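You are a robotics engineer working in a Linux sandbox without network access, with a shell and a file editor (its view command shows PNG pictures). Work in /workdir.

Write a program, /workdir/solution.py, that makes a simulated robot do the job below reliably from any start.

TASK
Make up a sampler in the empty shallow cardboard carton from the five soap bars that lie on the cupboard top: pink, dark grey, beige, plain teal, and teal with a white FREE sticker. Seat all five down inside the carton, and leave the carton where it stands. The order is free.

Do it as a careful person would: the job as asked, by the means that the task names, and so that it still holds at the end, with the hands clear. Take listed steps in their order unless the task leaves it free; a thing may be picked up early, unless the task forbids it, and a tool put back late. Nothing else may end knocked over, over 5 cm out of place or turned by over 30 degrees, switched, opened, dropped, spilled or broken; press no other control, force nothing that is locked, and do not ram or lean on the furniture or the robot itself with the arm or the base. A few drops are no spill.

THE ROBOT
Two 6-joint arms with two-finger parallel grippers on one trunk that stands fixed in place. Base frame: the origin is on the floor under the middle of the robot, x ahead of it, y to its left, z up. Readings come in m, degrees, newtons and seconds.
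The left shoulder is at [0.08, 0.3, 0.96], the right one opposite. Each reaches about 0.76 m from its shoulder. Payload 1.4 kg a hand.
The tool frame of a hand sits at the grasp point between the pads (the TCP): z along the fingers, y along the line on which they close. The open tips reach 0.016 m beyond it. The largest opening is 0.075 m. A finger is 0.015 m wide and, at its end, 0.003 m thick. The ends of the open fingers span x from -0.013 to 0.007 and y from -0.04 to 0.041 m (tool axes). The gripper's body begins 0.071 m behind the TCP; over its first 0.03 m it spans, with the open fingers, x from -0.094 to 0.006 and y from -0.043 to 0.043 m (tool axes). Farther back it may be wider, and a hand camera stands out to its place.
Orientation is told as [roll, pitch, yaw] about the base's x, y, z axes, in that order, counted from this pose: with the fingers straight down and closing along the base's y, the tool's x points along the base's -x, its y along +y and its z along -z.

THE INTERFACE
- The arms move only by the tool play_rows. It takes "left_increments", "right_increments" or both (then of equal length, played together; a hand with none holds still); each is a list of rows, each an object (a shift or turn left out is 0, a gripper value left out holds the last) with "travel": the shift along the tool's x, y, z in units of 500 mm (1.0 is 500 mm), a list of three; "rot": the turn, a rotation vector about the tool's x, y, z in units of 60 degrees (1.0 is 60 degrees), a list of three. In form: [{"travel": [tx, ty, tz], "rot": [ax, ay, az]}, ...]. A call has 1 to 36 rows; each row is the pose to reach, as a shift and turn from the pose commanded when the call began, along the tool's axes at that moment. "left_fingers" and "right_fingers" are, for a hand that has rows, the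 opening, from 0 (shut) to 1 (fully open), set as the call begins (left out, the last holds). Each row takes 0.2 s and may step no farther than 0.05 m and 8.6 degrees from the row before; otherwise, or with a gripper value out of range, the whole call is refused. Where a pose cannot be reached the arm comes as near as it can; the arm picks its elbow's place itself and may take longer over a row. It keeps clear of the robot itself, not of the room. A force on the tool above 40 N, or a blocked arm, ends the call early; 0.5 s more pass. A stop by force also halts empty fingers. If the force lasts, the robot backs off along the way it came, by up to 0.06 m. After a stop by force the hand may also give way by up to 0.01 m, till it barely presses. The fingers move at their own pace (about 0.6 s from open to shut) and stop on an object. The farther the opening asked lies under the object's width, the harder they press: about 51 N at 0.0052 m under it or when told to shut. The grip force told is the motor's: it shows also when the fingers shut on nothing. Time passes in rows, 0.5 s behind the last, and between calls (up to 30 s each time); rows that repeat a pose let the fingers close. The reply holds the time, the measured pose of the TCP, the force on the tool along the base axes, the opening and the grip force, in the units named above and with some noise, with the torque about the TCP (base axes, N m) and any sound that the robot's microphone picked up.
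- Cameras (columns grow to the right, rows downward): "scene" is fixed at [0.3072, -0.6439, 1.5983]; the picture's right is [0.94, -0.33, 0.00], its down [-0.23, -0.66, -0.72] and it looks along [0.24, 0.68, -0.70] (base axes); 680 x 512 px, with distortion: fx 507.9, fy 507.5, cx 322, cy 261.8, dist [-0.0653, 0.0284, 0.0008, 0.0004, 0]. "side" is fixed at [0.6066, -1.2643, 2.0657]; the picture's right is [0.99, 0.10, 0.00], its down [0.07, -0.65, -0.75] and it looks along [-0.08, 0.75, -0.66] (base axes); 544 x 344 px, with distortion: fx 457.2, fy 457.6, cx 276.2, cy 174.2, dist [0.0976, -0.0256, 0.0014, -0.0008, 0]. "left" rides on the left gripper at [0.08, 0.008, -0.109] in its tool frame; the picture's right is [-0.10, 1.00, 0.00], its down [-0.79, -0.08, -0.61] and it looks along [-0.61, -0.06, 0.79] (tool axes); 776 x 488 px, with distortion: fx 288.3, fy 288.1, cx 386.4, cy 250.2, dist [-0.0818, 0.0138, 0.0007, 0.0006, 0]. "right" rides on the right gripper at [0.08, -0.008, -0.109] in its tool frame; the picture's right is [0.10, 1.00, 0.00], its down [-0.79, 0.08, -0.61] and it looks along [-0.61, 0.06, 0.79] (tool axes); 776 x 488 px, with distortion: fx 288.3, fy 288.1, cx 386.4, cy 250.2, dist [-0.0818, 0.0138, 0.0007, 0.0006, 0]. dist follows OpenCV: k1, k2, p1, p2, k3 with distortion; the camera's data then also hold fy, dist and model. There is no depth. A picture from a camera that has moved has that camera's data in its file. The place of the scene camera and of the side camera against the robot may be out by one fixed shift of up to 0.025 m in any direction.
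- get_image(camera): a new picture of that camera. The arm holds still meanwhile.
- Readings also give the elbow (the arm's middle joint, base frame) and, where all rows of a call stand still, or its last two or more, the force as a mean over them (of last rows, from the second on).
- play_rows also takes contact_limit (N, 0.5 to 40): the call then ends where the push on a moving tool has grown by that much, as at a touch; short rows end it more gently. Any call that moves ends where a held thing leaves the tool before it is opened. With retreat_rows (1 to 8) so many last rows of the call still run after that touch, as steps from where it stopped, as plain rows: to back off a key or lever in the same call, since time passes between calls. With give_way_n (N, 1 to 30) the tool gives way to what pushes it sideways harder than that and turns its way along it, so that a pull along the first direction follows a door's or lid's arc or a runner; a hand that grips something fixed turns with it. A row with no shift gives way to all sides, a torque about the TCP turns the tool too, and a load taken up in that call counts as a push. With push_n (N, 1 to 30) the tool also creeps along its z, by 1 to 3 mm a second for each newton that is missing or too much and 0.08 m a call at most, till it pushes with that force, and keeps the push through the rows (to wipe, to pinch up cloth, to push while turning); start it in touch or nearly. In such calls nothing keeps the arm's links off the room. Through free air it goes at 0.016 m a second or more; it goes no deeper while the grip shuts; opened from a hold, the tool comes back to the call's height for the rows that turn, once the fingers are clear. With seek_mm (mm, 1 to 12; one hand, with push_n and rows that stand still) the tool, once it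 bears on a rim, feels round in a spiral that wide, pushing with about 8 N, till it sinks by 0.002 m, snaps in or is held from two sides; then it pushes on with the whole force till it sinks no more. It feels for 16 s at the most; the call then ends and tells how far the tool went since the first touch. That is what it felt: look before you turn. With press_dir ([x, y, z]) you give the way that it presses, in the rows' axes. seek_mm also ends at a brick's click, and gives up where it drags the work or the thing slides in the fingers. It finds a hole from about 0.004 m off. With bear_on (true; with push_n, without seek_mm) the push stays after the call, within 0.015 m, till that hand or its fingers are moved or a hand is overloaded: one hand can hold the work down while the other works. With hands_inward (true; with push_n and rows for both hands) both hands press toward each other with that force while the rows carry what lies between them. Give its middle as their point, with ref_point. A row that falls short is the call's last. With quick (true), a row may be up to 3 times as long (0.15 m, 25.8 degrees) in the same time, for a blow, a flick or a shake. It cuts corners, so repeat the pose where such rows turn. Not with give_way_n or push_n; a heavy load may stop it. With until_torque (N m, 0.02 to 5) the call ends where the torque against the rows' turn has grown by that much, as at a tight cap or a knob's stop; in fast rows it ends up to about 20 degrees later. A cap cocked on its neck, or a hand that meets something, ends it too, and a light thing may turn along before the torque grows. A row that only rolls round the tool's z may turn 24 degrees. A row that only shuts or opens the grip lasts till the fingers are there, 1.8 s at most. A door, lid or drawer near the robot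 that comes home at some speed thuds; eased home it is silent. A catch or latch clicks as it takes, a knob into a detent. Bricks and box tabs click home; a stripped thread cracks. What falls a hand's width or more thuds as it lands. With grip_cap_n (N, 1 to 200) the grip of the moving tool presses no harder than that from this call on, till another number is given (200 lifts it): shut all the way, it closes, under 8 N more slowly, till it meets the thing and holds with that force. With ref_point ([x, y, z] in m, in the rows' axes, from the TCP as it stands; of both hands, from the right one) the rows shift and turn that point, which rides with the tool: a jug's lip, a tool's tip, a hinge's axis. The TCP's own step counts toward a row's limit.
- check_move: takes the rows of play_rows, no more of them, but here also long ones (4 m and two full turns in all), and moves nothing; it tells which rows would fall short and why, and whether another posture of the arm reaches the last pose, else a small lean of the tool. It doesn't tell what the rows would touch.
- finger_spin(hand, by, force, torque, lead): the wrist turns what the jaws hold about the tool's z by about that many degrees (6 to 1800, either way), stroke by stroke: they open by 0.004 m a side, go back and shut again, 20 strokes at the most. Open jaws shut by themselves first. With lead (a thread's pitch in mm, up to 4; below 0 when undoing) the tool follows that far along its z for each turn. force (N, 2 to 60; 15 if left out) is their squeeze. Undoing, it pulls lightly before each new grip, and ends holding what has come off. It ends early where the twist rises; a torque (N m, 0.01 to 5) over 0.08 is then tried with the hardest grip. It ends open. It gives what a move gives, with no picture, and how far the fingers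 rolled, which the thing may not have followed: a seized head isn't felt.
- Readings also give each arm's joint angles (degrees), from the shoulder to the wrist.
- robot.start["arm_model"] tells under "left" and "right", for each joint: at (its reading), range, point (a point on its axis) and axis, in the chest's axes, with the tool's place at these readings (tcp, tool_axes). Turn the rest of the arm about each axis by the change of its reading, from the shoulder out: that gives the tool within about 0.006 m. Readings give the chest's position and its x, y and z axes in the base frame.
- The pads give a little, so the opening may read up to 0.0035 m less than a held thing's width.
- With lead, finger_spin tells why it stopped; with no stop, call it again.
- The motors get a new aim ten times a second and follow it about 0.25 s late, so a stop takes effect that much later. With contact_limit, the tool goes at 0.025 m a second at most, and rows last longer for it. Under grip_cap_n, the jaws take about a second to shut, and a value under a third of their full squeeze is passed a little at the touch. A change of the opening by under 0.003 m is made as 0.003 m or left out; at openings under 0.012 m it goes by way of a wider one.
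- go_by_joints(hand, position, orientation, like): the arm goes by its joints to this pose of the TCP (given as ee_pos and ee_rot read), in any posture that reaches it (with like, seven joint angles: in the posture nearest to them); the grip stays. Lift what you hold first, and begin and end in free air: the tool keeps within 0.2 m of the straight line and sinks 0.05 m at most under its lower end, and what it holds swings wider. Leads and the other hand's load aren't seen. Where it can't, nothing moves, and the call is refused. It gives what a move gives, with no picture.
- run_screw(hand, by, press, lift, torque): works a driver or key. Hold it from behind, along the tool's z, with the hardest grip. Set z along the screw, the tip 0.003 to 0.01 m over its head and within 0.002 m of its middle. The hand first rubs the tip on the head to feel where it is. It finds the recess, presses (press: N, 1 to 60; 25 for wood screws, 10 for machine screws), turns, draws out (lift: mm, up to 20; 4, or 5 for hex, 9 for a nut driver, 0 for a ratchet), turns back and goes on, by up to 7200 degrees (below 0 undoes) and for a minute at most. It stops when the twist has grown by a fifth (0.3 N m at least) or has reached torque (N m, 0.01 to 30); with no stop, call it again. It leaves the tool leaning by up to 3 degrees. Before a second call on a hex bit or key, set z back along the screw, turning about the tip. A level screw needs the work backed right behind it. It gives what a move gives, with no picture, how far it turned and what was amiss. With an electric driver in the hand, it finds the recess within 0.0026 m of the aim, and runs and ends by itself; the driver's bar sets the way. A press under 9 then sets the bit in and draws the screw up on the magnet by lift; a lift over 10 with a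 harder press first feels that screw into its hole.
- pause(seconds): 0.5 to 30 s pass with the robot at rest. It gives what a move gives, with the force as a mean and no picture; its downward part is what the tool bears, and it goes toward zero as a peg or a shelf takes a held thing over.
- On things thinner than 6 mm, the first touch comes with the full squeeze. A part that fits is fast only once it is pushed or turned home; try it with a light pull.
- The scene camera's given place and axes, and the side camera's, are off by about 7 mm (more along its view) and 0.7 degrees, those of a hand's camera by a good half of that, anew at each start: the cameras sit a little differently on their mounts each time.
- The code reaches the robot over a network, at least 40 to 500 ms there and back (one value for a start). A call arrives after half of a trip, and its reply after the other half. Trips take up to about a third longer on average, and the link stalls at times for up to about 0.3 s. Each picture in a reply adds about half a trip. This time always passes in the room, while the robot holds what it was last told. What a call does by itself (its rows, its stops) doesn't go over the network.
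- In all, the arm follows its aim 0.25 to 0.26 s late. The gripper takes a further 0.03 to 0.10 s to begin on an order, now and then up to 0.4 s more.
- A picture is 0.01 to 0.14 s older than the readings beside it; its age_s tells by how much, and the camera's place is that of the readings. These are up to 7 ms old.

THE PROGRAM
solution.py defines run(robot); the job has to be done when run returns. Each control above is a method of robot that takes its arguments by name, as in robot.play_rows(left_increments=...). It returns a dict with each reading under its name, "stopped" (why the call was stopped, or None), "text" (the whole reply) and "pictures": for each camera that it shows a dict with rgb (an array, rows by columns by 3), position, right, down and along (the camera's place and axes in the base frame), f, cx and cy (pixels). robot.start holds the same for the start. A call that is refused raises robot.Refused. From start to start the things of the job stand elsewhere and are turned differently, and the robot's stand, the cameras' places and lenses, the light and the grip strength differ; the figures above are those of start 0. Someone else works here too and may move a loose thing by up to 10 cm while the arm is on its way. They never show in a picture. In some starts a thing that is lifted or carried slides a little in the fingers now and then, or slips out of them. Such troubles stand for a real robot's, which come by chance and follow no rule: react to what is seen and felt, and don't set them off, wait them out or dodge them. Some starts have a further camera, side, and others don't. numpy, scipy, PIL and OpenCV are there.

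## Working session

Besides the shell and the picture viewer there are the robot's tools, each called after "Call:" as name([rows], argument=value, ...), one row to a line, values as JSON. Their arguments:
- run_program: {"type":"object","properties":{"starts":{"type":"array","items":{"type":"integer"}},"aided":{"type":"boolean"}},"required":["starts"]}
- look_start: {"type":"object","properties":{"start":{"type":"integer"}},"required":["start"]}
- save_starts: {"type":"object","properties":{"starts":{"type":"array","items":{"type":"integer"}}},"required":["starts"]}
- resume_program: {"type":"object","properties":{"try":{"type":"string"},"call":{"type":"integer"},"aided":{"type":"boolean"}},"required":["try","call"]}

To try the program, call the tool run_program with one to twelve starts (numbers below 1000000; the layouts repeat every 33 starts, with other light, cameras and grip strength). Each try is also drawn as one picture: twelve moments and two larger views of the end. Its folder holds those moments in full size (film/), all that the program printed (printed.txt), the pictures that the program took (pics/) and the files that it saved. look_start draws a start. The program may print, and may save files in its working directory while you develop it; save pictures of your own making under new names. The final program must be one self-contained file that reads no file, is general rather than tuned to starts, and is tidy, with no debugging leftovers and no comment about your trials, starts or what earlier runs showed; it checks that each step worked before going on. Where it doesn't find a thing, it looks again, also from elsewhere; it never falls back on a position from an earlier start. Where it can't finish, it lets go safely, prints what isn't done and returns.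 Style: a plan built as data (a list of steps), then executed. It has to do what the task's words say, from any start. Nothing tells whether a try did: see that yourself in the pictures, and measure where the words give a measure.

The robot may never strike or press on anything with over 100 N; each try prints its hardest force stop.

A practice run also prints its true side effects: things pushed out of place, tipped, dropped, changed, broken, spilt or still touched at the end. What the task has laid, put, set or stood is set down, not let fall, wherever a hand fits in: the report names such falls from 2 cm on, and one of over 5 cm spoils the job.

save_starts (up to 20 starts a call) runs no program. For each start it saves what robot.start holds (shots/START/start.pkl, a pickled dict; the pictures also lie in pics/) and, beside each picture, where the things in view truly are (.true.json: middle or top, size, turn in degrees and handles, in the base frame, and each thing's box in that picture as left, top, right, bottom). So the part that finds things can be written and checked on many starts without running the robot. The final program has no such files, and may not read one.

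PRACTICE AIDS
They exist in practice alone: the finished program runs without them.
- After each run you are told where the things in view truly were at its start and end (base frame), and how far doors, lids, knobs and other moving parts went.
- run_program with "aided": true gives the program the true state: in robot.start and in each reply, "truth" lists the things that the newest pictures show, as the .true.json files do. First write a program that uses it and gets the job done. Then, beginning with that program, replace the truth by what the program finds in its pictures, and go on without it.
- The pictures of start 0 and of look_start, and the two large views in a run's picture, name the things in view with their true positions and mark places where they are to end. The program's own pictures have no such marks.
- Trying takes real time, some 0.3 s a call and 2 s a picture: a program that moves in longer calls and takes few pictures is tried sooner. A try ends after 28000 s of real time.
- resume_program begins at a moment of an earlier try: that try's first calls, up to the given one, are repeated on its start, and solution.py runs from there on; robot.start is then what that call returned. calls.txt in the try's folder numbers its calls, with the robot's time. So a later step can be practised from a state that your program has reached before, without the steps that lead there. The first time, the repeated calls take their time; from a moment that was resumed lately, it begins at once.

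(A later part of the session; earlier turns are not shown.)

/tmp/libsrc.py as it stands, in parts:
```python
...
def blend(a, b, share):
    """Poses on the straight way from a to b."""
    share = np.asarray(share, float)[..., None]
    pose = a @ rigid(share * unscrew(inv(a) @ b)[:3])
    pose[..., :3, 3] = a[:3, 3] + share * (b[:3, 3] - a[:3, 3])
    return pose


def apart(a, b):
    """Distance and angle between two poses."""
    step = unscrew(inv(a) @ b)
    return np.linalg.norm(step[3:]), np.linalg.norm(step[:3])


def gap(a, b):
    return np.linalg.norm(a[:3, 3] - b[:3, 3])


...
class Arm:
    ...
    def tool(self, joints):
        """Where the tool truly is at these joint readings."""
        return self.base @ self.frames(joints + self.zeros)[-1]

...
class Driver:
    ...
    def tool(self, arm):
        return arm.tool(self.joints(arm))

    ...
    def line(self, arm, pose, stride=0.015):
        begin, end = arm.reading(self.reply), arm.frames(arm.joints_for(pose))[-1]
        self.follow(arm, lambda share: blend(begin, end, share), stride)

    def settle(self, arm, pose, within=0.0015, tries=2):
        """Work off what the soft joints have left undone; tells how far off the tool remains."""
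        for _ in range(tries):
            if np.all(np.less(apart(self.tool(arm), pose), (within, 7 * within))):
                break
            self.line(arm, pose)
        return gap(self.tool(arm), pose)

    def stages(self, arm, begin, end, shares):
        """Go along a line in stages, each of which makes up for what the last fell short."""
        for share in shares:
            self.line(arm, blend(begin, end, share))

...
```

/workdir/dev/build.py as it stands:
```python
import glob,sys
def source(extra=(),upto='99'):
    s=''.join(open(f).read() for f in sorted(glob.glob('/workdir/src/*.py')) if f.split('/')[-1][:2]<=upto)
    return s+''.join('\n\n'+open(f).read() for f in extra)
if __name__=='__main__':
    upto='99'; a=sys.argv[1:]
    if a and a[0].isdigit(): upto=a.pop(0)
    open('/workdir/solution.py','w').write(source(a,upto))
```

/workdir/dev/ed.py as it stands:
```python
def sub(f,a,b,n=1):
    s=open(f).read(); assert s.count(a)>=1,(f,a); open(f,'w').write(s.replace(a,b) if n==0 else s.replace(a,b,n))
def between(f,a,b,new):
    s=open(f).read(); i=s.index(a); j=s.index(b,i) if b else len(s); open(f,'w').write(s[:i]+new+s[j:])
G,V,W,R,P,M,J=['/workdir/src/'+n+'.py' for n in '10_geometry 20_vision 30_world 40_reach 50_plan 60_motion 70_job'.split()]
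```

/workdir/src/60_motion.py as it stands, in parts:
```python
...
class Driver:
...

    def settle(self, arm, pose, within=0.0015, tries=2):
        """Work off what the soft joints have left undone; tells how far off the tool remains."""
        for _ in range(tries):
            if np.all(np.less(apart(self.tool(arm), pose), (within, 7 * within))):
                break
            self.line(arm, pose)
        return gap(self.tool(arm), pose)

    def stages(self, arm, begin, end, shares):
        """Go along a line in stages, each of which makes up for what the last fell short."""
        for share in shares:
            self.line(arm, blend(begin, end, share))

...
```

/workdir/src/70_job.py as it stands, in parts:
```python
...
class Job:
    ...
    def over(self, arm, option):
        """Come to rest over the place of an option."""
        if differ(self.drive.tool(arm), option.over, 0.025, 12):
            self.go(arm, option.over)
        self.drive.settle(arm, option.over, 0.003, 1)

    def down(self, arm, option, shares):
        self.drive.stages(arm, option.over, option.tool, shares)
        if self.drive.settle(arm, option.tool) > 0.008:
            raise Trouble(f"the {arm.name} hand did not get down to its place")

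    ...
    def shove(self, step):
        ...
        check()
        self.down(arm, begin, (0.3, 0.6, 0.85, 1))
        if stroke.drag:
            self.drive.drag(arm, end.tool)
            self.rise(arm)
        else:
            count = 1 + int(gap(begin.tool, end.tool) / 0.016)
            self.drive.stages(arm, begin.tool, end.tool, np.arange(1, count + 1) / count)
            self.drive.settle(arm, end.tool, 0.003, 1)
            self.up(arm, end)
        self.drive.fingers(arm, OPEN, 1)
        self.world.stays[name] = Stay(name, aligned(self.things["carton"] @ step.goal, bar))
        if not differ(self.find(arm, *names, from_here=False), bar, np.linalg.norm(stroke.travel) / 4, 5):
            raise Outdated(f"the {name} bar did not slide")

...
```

```bash
cd /workdir/dev; python3 - <<'E'
from ed import *
between(M,'    def settle(','    def stages(','''    def settle(self, arm, pose, limits=(0.003,)):
        """Work off what the soft joints have left undone, ever more warily; tells how far off the tool remains."""
        for within, share in zip(limits, (1, 1, 0.5, 0.5)):
            if np.all(np.less(apart(self.tool(arm), pose), (within, 7 * within))):
                break
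            self.line(arm, blend(self.tool(arm), pose, share))
        return gap(self.tool(arm), pose)

''')
sub(J,'self.drive.settle(arm, option.over, 0.003, 1)','self.drive.settle(arm, option.over)')
sub(J,'self.drive.settle(arm, end.tool, 0.003, 1)','self.drive.settle(arm, end.tool)')
sub(J,'self.drive.settle(arm, option.tool) > 0.008','self.drive.settle(arm, option.tool, (0.0015, 0.002, 0.004, 0.004)) > 0.008')
E
grep -n settle ../src/*; python3 build.py logx.py; cd ..; for s in 83 77 71; do echo == $s; grep -E 'STEP|DROP|HUNT|SURVEY|TROUBLE|END|Error' runs/031_start$s/log.txt | cut -c1-200 | grep -A3 -B1 TROUBLE; done
```

```text
../src/60_motion.py:83:    def settle(self, arm, pose, limits=(0.003,)):
../src/70_job.py:70:        self.drive.settle(arm, option.over)
../src/70_job.py:74:        if self.drive.settle(arm, option.tool, (0.0015, 0.002, 0.004, 0.004)) > 0.008:
../src/70_job.py:268:            self.drive.settle(arm, end.tool)
== 83
STEP #28 t=216 c:dar:R(46,0)>0(53,-7,90)
  TROUBLE #42 Trouble the right arm was stopped: stopped in row 3 (right hand): the held thing left the tool; the commanded pose is  w 0.0000
SURVEY #71 48s ctpb cpb ctpb ct ctpb ctspd cspd csd csd ct ctsd cspb c(687,-78,890|159) t(698,249,871|136) s(529,-264,871|-3) p(529,176,870|4) d(525,-374,871|-134) b(492,307,871|29)
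STEP #71 t=337 c:sti:R(46,18)>0(47,-7,90)
STEP #101 t=399 s:sti:R([-26,16],[32,-23])>0(8,0,95)
== 77
STEP #119 t=402 c:dar:R(46,0)>1(57,-17,180)
  TROUBLE #134 Trouble the right arm was stopped: stopped in row 3 (right hand): the held thing left the tool; the commanded pose is  w 0.0000
SURVEY #163 42s cbstp cbs cbp cbst cbst cbstdp cbsdp cbd cdp cbt cbstd cbsp c(535,32,890|-1) b(622,31,874|89) s(543,35,874|-91) t(741,231,870|25) d(522,-329,870|130) p(464,34,874|-91)
STEP #163 t=518 c:dar:R(37,18)>1(43,0,15)
STEP #193 t=577 s:pla:L([-23,-44],[-25,54])>T(193,244,3)
== 71
STEP #54 t=251 c:pin:L(37,0)>0(82,0,90)
  TROUBLE #64 Outdated there is no way to take the pink bar w 0.0750
STEP #66 t=278 c:dar:R(37,0)>T(-204,103,53)
STEP #94 t=319 c:dar:L(37,35)>0(82,-0,90)
  TROUBLE #108 Trouble the left arm was stopped: stopped in row 3 (left hand): the held thing left the tool; the commanded pose is no w 0.0000
SURVEY #138 47s cstpdb csb cstpb cstp cstpb cstpd csd cd cd cs csd csd c(623,79,890|87) s(631,83,874|-4) t(696,297,870|86) p(591,290,870|-82) d(505,-113,870|-39) b(523,411,871|-14)
STEP #138 t=449 c:bei:L(37,18)>0(82,-7,90)
STEP #170 t=518 c:dar:L(46,0)>0(-82,-7,90)
```

```bash
cd /workdir/src; cat 20_vision*
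```

```text
# ------------------------------------------------------------------------------------ vision

# The open gripper's outline as its own camera sees it (left hand, tool frame, mm).
OUTLINE = (
    [(6.9, -39.2, 10.8), (6.9, -44.5, -16.1), (7.0, -60.9, -54.8), (7.1, -60.9, -62.4)],
    [(5.9, -60.8, -63.3), (-41.5, -61.3, -62.8)],
    [(5.6, -37.5, 13.6), (-1.2, -37.6, 15.8), (-9.6, -37.5, 12.4), (-48.6, -37.6, -44.0)],
    [(-0.6, -19.2, -71.1), (-1.3, 1.0, -70.8)],
    [(7.0, 2.5, -74.4), (6.9, 2.2, -67.7)],
    [(7.5, 4.6, -65.3), (7.2, 26.4, -65.1)],
    [(5.8, 37.5, 13.1), (-1.0, 37.5, 16.0), (-11.3, 37.3, 10.1), (-40.3, 37.7, -32.2)],
    [(7.0, 39.4, 10.6), (7.4, 44.3, -16.7), (6.8, 59.2, -51.0), (6.4, 59.7, -71.1)])
# One finger in slices from tip to root: tool z, least tool x, thickness.
FINGER = np.array([[0.016, -0.003, 0.003], [0.012, -0.011, 0.003], [-0.016, -0.030, 0.0075],
                   [-0.044, -0.050, 0.019], [-0.055, -0.090, 0.0235], [-0.071, -0.094, 0.0235]])
FINGER_EDGE = 0.007                           # greatest tool x of a finger

# The wrapper's print (bar frame, mm): white shapes, the brand's letters, the sticker.
WHITE = (
    [(-28.3, 20.4), (-18.1, 20.4), (-13.5, 15.5), (-15.9, 13.8), (-18.2, 15.6), (-18.2, 5.3),
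     (-27.9, 5.3), (-27.9, 15.5), (-30.0, 13.7), (-32.4, 15.5)],
    [(-5.4, 19.9), (8.0, 19.8), (8.7, 5.1), (-4.9, 5.0)],
    [(19.8, 20.0), (24.2, 20.0), (24.2, 11.3), (29.0, 9.1), (28.0, 5.8), (20.0, 8.7)],
    [(-57, -11.8), (57, -12.0), (57, -22.3), (-57, -22.3)])
BRAND = (
    [(-25, -1.9), (-27.6, -0.7), (-30.2, -2.2), (-24.8, -5.8), (-27.4, -7.3), (-30.5, -6)],
    [(-22, -0.8), (-22, -6), (-19.1, -7.4), (-16.1, -6), (-16.1, -0.8)],
    [(-12.9, -0.8), (-8.7, -1), (-6.9, -4.2), (-8.7, -7.2), (-12.9, -7.3), (-12.9, -0.8)],
    [(-4.1, -0.9), (0, -1.1), (1.9, -4.2), (0, -7.2), (-4.1, -7.4), (-4.1, -0.9)],
    [(4.9, -0.9), (4.9, -7.4), (9.9, -7.5)],
    [(15.1, -0.9), (17.9, -2.1), (17.9, -6.3), (15.1, -7.6), (12.3, -6.2), (12.3, -2.1), (15.1, -0.9)],
    [(20.7, -1), (23, -7.4), (25.5, -1.3), (28, -7.5), (30.4, -1.1)])
# On its back (left, bottom, right, top): the bar code's patch and stripes, then lines of text.
BACK_PRINT = ((-16.5, 2.3, 16.5, 25.2), (-14.3, 8.5, 14, 23), (-37.5, 15, -28, 21), (-40, 7.5, -25.5, 12),
              (21, 17.3, 43, 21), (21, 12, 43, 15.7), (23, 6.7, 41, 10.2),
              (-39, -16.6, 39, -14), (-42, -20.4, 42, -17.8), (-34, -24.2, 34, -21.6))
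FRONT, BACK = "front", "back"
LABEL_Z, LABEL_HALF = 0.010, np.array([0.045, 0.025])
# Tint of each wrapper against its white: log(red / green), log(green / blue).
TINTS = {"pink": (0.36, -0.18), "dark grey": (-0.08, -0.12), "beige": (0.08, 0.32), "teal": (-0.7, 0.03)}

# How a held bar may shift between the pads (turn, shift in its own frame), and where to seek it then.
HOLD_SPREAD = np.array([0.02, 0.1, 0.02, 0.01, 0.001, 0.004])
SLIDES = rigid([(0, turn, 0) for turn in (0, 0.2, -0.2, 0, 0, 0)],
               [(0, 0, 0)] * 3 + [(0.012, 0, 0), (-0.012, 0, 0), (0, 0, -0.01)])

CELL = 0.0025                                 # top view of the work area
PLAN_ORIGIN, PLAN_SHAPE = np.array([0.2, -0.7]), (320, 560)
PLAN = (lattice(*map(np.arange, PLAN_SHAPE)) * CELL + PLAN_ORIGIN).reshape(PLAN_SHAPE + (2,))

# What a picture says about a pose: its normal equations there, how well it matched, and with what.
Fit = namedtuple("Fit", "pose hessian gradient quality name face", defaults=(None, None))


def blur(image, across, down=None):
    return cv2.GaussianBlur(image, (0, 0), sigmaX=across, sigmaY=down or across)


def sample(image, uv):
    uv = np.float32(uv)
    return cv2.remap(image, uv[..., 0], uv[..., 1], cv2.INTER_LINEAR)


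@functools.lru_cache(maxsize=100)
def label_image(face, blur_x, blur_y):
    """Layers of the print at 0.5 mm a pixel: white shapes, lettering, sticker, the sort's own word."""
    def layer(shapes=(), strokes=()):
        image = np.zeros((257, 481), np.uint8)
        shapes, strokes = ([np.int32((np.array(p) + (60, 32)) * 64) for p in group] for group in (shapes, strokes))
        cv2.fillPoly(image, shapes, 1, shift=4)
        cv2.polylines(image, strokes, False, 1, 6, shift=4)
        return np.float32(image[::2, ::2])

    def box(left, bottom, right, top):
        return layer([[(left, bottom), (right, bottom), (right, top), (left, top)]])

    if face == BACK:
        patch, stripes, word, weight, *lines = (box(*part) for part in BACK_PRINT)
        layers = [patch - 0.8 * stripes, sum(lines), patch, word + 0.5 * weight]
    else:
        white = layer(WHITE)
        small_print = (0.7 * box(-43.6, -20.1, -31.2, -13.7) + 0.3 * box(-5.4, -18.6, 23.7, -15.6)
                       + 0.5 * box(29.4, -18.8, 43.7, -15.0))
        sticker = np.maximum(white, box(-0.4, 2.7, 36.0, 18.5)) - white - 0.9 * box(7, 5.2, 28.5, 16)
        layers = [white - small_print, layer(strokes=BRAND), sticker, box(-31.2, -20.2, -12.1, -13.8)]
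    return blur(np.dstack(layers), blur_x, blur_y)


def label_at(face, xy, blur_xy):
    image = label_image(face, *np.maximum(np.round(blur_xy / 0.00025), 1) / 2)
    return sample(image, (xy + (0.060, 0.032)) / 0.0005)


@functools.lru_cache(maxsize=None)
def label_patterns(face):
    """For every tenth degree: the yaw, the white print as a top view shows it, and the label's extent."""
    offsets, patterns = lattice(*[np.arange(-20, 21) * CELL] * 2).reshape(41, 41, 2), []
    for yaw in np.radians(np.arange(0, 360, 10)):
        xy = offsets @ flat(0, 0, 0, yaw)[:2, :2]
        window = np.float32((abs(xy) < LABEL_HALF - 0.002).all(2))
        pattern = (label_at(face, xy, np.full(2, 0.0025)) - label_at(face, xy, np.full(2, 0.01)))[..., 0] * window
        patterns.append((yaw, pattern / np.linalg.norm(pattern), window))
    return patterns


def in_sight(eye, points, solids):
    """Which points no solid hides from the eye."""
    clear = np.ones(points.shape[:-1], bool)
    for pose, half in solids:
        origin = put(inv(pose), eye[None])[0]
        ray = put(inv(pose), points) - origin + 1e-9
        near, far = (-half - origin) / ray, (half - origin) / ray
        enter, leave = np.minimum(near, far).max(-1), np.maximum(near, far).min(-1)
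        clear &= (enter > leave) | (enter > 1) | (leave < 0)
    return clear


def finger_points(width):
    """Corner points of the slices of both fingers, shaped (2, slices, 4, 3)."""
    one = np.array([[(x, width / 2 + y, z) for x in (back, FINGER_EDGE) for y in (0, thick)]
                    for z, back, thick in FINGER])
    return np.array([one, one * (1, -1, 1)])


def along_edges(edges, spacing):
    """Points and unit tangents along straight edges."""
    points, tangents = [], []
    for a, b in edges:
        length = np.linalg.norm(b - a)
        count = max(2, int(length / spacing))
        points.append(a + np.outer((np.arange(count) + 0.5) / count, b - a))
        tangents.append(np.tile((b - a) / length, (count, 1)))
    return np.vstack(points), np.vstack(tangents)


def descend(measure, pose, scales, spread=(0.06, 0.012)):
    """Gauss-Newton on a pose from coarse to fine, loosely held to where it began."""
    prior, begin, fit = np.diag(np.repeat(spread, 3) ** -2.0), inv(pose), None
    for scale in scales:
        fit = measure(pose, scale)
        if fit is None:
            break
        pose = pose @ screw(-np.linalg.solve(fit.hessian + prior, fit.gradient + prior @ unscrew(begin @ pose)))
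    return fit


class View:
    """One picture of a hand camera."""

    def __init__(self, arm, picture, width):
        self.arm, self.width, self.rgb = arm, width, picture["rgb"]
        self.joints = arm.invert(camera_pose(picture) @ inv(arm.mount))
        self.focal = np.array([picture["f"], picture.get("fy", picture["f"])])
        self.centre = np.array([picture["cx"], picture["cy"]]) - 0.5
        self.lens = picture.get("dist", [0] * 5)
        self.wobble, self.sightings, self.pose = np.eye(4), [], None
        self.locate()

    def locate(self):
        self.pose = self.arm.camera(self.joints) @ self.wobble

    def pixels(self, points):
        """Where points of the camera's frame show in the picture."""
        k1, k2, p1, p2, k3 = self.lens
        x, y = np.moveaxis(points[..., :2] / np.maximum(points[..., 2:], 1e-3), -1, 0)
        r = np.minimum(x * x + y * y, 6)
        gain = 1 + r * (k1 + r * (k2 + r * k3))
        bent = np.stack([x * gain + 2 * p1 * x * y + p2 * (r + 2 * x * x),
                         y * gain + 2 * p2 * x * y + p1 * (r + 2 * y * y)], -1)
        return np.clip(bent * self.focal + self.centre, -9999, 9999)

    def project(self, points, pose=np.eye(4)):
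        return self.pixels(put(inv(self.pose) @ pose, points))


class Reader:
    """Finds bars and the carton in one view."""

    def __init__(self, view):
        self.view = view
        colour = np.float32(view.rgb)
        self.white, self.soft = colour.min(2) - 0.4 * colour.max(2), blur(colour, 0.7)
        self.tint = -np.diff(np.log(blur(colour, 1.0) + 10), axis=2)
        rows, columns = self.white.shape
        fingers = view.pixels(put(inv(view.arm.mount @ view.arm.seat), finger_points(view.width)))
        hand = np.zeros((rows, columns), np.uint8)
        body = np.vstack([fingers[:, -1].reshape(-1, 2), [(columns / 3, rows), (columns / 1.5, rows)]])
        for part in (*fingers, body):
            cv2.fillConvexPoly(hand, cv2.convexHull(np.int32(part.reshape(-1, 2))), 1)
        self.tint -= np.median(self.tint[hand > 0], axis=0)           # the gripper is neutral grey
        self.free = np.float32(cv2.dilate(hand, np.ones((11, 11), np.uint8)) == 0)

    def visible(self, points, solids):
        """Which points (base frame) are in the picture and behind neither hand nor solids."""
        return (sample(self.free, self.view.project(points)) > 0.99) & in_sight(self.view.pose[:3, 3], points, solids)

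    def laid_out(self, image, plane, grid=PLAN, steepness=0.35):
        """The image at the points of a grid in a plane, and where that is worth anything."""
        points, eye = np.dstack([grid, np.zeros(grid.shape[:2])]), (inv(plane) @ self.view.pose)[:3, 3]
        uv, steep = self.view.project(points, plane), eye[2] > steepness * np.linalg.norm(points - eye, axis=2)
        return sample(image, uv), steep & (sample(self.free, uv) > 0.99)

    def label_seeds(self, face, plane, grid=PLAN):
        """Where the picture looks like a label in this plane: scores and poses of the bar, best first."""
        plan, valid = self.laid_out(self.white, plane, grid)
        weight = np.float32(valid)
        plan = (blur(plan * weight, 0.8) / (blur(weight, 0.8) + 1e-3)
                - blur(plan * weight, 4) / (blur(weight, 4) + 1e-3)) * weight
        left, top, width, height = cv2.boundingRect(np.uint8(valid))
        if min(width, height) < 20:
            return []
        plan, grid = (whole[top:top + height, left:left + width] for whole in (plan, grid))
        yaws, scores = zip(*[(yaw, cv2.filter2D(plan, -1, pattern) / np.sqrt(cv2.filter2D(plan**2 + 4, -1, window)))
                             for yaw, pattern, window in label_patterns(face)])
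        best, which = np.max(scores, 0), np.argmax(scores, 0)
        peaks = map(tuple, np.argwhere((best == cv2.dilate(best, np.ones((9, 9)))) & (best > 0.42)))
        return [(best[at], plane @ flat(*grid[at], -LABEL_Z, yaws[which[at]]))
                for at in sorted(peaks, key=lambda at: -best[at])[:10]]

    def fit_bar(self, face, pose, solids):
        fit = descend(lambda at, scale: self.match_label(face, at, scale / 1000, solids), pose,
                      (5, 5, 4, 3, 3, 2, 2, 1, 1, 0.5, 0.5, 0.5))
        return fit if fit and fit.quality > (0.8 if face == FRONT else 0.75) else None

    def fit_held(self, face, grip):
        """The tool in the frame of the bar that it holds, given what it was; None if that does not show."""
        tool = self.view.pose @ inv(self.view.arm.mount @ self.view.arm.seat)
        for slide in SLIDES:
            fit = self.fit_bar(face, tool @ inv(grip) @ slide, [])
            if fit:
                prior, off = np.diag(HOLD_SPREAD**-2), unscrew(grip @ inv(tool) @ fit.pose)
                step = np.linalg.solve(fit.hessian / 4 + prior, fit.gradient / 4 + prior @ off)
                return inv(fit.pose @ screw(-step)) @ tool
        return None

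    def match_label(self, face, pose, smooth, solids):
        """Compare the picture with the print of a bar at this pose."""
        eye = (inv(pose) @ self.view.pose)[:3, 3]
        cross = self.view.project(np.array([[0, 0, LABEL_Z], [1e-3, 0, LABEL_Z], [0, 1e-3, LABEL_Z]]), pose)
        footprint = 1e-3 * np.linalg.norm(np.linalg.pinv(cross[1:] - cross[0]), axis=0)
        if eye[2] < LABEL_Z + 0.01 or not 1e-4 < footprint.max() < 0.005:
            return None
        step = np.clip(max(footprint.min(), smooth / 2), 0.0006, 0.002)
        xs, ys = (np.arange(-int(h / step), int(h / step) + 1) * step for h in LABEL_HALF)
        points = lattice(xs, ys, [LABEL_Z]).reshape(len(xs), len(ys), 3)
        seen = self.visible(put(pose, points), solids)
        if seen.mean() < 0.4:
            return None
        uv, layers = self.view.project(points, pose), label_at(face, points[..., :2], footprint)
        white, printed = sample(self.white, uv), seen & (layers[..., 0] > 0.6)
        if printed.any():
            glare = np.float32(white > 1.2 * np.percentile(white[printed], 40) + 5)
            seen &= blur(glare, 0.003 / step) < 0.08 + 30 * smooth**1.2
        if seen.mean() < 0.35:
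            return None
        weight = np.float32(seen)[..., None]
        stack = np.dstack([white, layers, weight]) * weight
        fine, coarse = (blur(stack, s / step) for s in (smooth, smooth + 0.009))
        stack = fine[..., :5] / (fine[..., 5:] + 1e-3) - coarse[..., :5] / (coarse[..., 5:] + 1e-3)
        shown, basis, trust = stack[seen][:, 0], stack[seen][:, 1:], 1.0
        for _ in range(3):
            solver = np.linalg.solve((basis.T * trust) @ basis + np.eye(4) * 0.05, basis.T * trust)
            gains = solver @ shown
            misfit = shown - basis @ gains
            noise = max(1.48 * np.median(abs(misfit)), 0.04 * abs(gains[0]), 0.4)
            trust = 1 / (1 + (misfit / (2.4 * noise)) ** 2)
        if gains[0] < 3:
            return None
        slope = np.dstack(np.gradient(stack @ np.r_[1, gains] / 2, step))[seen]
        rays = points[seen] - eye
        slope = np.c_[slope, -(slope * rays[:, :2]).sum(1) / rays[:, 2]]
        change = np.c_[np.cross(points[seen], slope), slope]
        change -= basis @ (solver @ change)
        weighted = change.T * trust * step**2 / (16 * np.prod(np.hypot(footprint, smooth)) + 2e-5) / noise**2
        quality = min(np.corrcoef(shown, basis @ gains)[0, 1], 0.72 + 0.33 * seen.mean())
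        return Fit(pose, weighted @ change, weighted @ misfit, quality,
                   self.name_bar(face, sample(self.tint, uv)[seen], layers[seen], gains), face)

    @staticmethod
    def name_bar(face, tint, layers, gains):
        """Which bar this is; just "teal" where the sticker's place is hidden."""
        body = np.median(tint[abs(layers).sum(1) < 0.3], axis=0) if (abs(layers).sum(1) < 0.3).any() else 0
        name = min(TINTS, key=lambda n: min(np.linalg.norm(body - np.multiply(TINTS[n], k)) for k in (0.5, 1)))
        if name == "teal" and face == FRONT and (abs(layers[:, 2]) > 0.2).mean() > 0.03:
            return "stickered teal" if gains[2] > 0.35 * gains[0] else "plain teal"
        return name

    def carton_votes(self):
        """Top view: above zero under cardboard, below zero on anything else, zero if unseen."""
        red, yellow = np.moveaxis(self.tint, 2, 0)
        card = np.where((red > 0.1) & (yellow > 0), np.clip((yellow - 0.19) / 0.12, 0, 1) - 0.4, -0.1)
        low, high = (self.laid_out(card, rigid(shift=z * UP), steepness=0.25) for z in (TOP, RIM))
        return np.minimum(low[0], high[0]) * (low[1] & high[1])

    def fit_carton(self, pose, solids):
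        def measure(at, reach):
            eye = (inv(at) @ self.view.pose)[:3, 3]
            ends = corners(CARTON)
            outline = [(a, b) for a, b in itertools.combinations(ends, 2)
                       if (a != b).sum() == 1 and ((np.sign(a) * eye > CARTON) & (a == b)).sum() == 1]
            points, tangents = along_edges(outline, 0.005)
            seen = self.visible(put(at, points)[None], solids)[0]
            return match_edges(self.view, self.soft, at, points[seen], tangents[seen], reach,
                               self.tint[..., 1], self.free) if seen.sum() > 25 else None

        fits = (descend(measure, pose, (6, 5, 4, 3, 3, 3), (0.01, 0.004)),
                descend(measure, pose, (14, 12, 8, 8, 5, 4, 3, 3, 3)))
        near, far = (fit.quality if fit and fit.quality > 0.65 else 0 for fit in fits)
        return fits[int(far > near + 0.15)]._replace(name="carton") if near or far else None


def edge_frames(view, pose, points, tangents):
    """Pixels of edge points, their normals in the picture, and how the pixels move with the points."""
    uv = view.project(points, pose)
    moves = np.stack([(view.project(points + axis * 1e-4, pose) - uv) / 1e-4 for axis in np.eye(3)], -1)
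    normals = np.einsum("nij,nj->ni", moves, tangents)[:, ::-1] * (1, -1)
    return uv, normals / (np.linalg.norm(normals, axis=1, keepdims=True) + 1e-9), moves


def match_edges(view, image, pose, points, tangents, reach, inner=None, free=None):
    """Compare model edges with the nearest strong edges; inner is an image that is higher inside."""
    uv, normals, moves = edge_frames(view, pose, points, tangents)
    normals *= np.sign(np.einsum("ni,nij,nj->n", normals, moves, points))[:, None]
    steps = np.arange(-reach - 3, reach + 3.1, 0.5)
    lines = uv[:, None] + steps[:, None] * normals[:, None]
    profile, steps = sample(image, lines), steps[6:-6]
    strength = np.linalg.norm(profile[:, 5:-7] - profile[:, 7:-5], axis=2)
    drop, usable = np.ones_like(strength), np.ones(len(uv), bool)
    if inner is not None:
        drop, usable = sample(inner, lines), sample(free, lines).min(1) > 0.99
        drop = np.clip(drop[:, :-12] - drop[:, 12:], 0, 0.3)
    rows = np.arange(len(uv))
    peak = np.clip((strength * drop * np.exp(-0.5 * (steps / reach) ** 2)).argmax(1), 1, len(steps) - 2)
    before, at, after = (strength[rows, peak + k] for k in (-1, 0, 1))
    offset = steps[peak] + 0.5 * np.clip(0.5 * (before - after) / np.minimum(before - 2 * at + after, -1e-6), -1, 1)
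    found = usable & (drop[rows, peak] * np.clip(at / 8, 1, 5) > 0.12)
    if found.sum() < 20:
        return None
    slope, noise = np.einsum("ni,nij->nj", normals, moves), max(0.5, reach / 4)
    change = np.c_[np.cross(points, slope), slope]
    weighted = change.T * found * 0.4 / (noise**2 + (offset / 2) ** 2)
    return Fit(pose, weighted @ change, -weighted @ offset, (found & (abs(offset) < 1.5)).sum() / usable.sum())


def fit_gripper(views):
    """Where the open gripper sits in its camera's frame, from the mean of several views."""
    view, arm = views[0], views[0].arm
    image = blur(np.mean([v.rgb for v in views], axis=0, dtype=np.float32), 0.8)
    lines = [np.array(line) * (1, arm.side, 1) / 1000 for line in OUTLINE]
    points, tangents = along_edges([edge for line in lines for edge in zip(line, line[1:])], 0.002)
    pose = view.pose @ inv(arm.mount)
    normals = edge_frames(view, pose, points, tangents)[1][::3]
    shifts = lattice(*[np.linspace(-0.015, 0.015, 25)] * 3)
    uv = view.project(points[::3] + shifts[:, None], pose)
    strength = np.linalg.norm(sample(image, uv + 2 * normals) - sample(image, uv - 2 * normals), axis=2)
    pose = pose @ rigid(shift=shifts[np.minimum(strength, 20).mean(1).argmax()])
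    fit = descend(lambda at, reach: match_edges(view, image, at, points, tangents, reach),
                  pose, (5, 4, 3, 2, 2), (0.008, 0.004))
    return fit._replace(pose=inv(view.pose) @ fit.pose) if fit and fit.quality > 0.7 else None


def find_carton(votes):
    """The pose at which the carton's footprint gathers most votes, or None."""
    offsets = lattice(*[np.arange(-62, 63) * CELL] * 2).reshape(125, 125, 2)
    best, pose = 0.02, None
    for yaw in np.radians(np.arange(0, 180, 4)):
        window = np.float32((abs(offsets @ flat(0, 0, 0, yaw)[:2, :2]) < CARTON[:2]).all(2))
        score = cv2.filter2D(np.float32(votes), -1, window / window.sum(), borderType=cv2.BORDER_CONSTANT)
        at = np.unravel_index(score.argmax(), PLAN_SHAPE)
        if score[at] > best:
            best, pose = score[at], flat(*PLAN[at], TOP + CARTON[2], yaw)
    return pose


class Clutter:
    """Whatever else stands on the top: all within the wood's outline that has not the wood's tint."""

    def __init__(self, views, things, ground):
        def square(cells):
            return np.ones((cells, cells), np.uint8)

        points = np.dstack([PLAN, np.full(PLAN_SHAPE, TOP)])
        solids = [(pose, half_of(name) + 0.008) for name, pose in things.items()]
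        plans, valid = [], []
        for reader in map(Reader, views):
            plan, worth = reader.laid_out(reader.tint, rigid(shift=TOP * UP), steepness=0.25)
            plans.append(plan)
            valid.append(worth & reader.visible(points, solids))
        plans, valid = np.array(plans), np.array(valid)
        wood = np.median(plans[valid & self.filled((ground[..., ::-1] - PLAN_ORIGIN[::-1]) / CELL)], axis=0)
        votes = (valid * np.sign(np.linalg.norm(plans - wood, axis=3) - 0.14)).sum(0)
        bare = cv2.findNonZero(cv2.morphologyEx(np.uint8(votes < 0), cv2.MORPH_OPEN, square(15)))
        top = cv2.erode(np.uint8(self.filled(bare)), square(21)) > 0 if bare is not None else False
        sheen = (abs(put(inv(things["carton"]), points)[..., :2]) < CARTON[:2] + 0.04).all(2)
        taken = cv2.morphologyEx(np.uint8((votes > 0) & top & ~sheen), cv2.MORPH_OPEN, square(7))
        self.distances = (cv2.distanceTransform(1 - taken, cv2.DIST_L2, 5) - 1) * CELL

    @staticmethod
    def filled(cells):
        return cv2.fillConvexPoly(np.zeros(PLAN_SHAPE, np.uint8), cv2.convexHull(np.int32(cells)), 1) > 0

    def distance(self, points):
        cells = np.clip(np.int32((points[..., :2] - PLAN_ORIGIN) / CELL + 0.5), 0, np.subtract(PLAN_SHAPE, 1))
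        return self.distances[cells[..., 0], cells[..., 1]]
```

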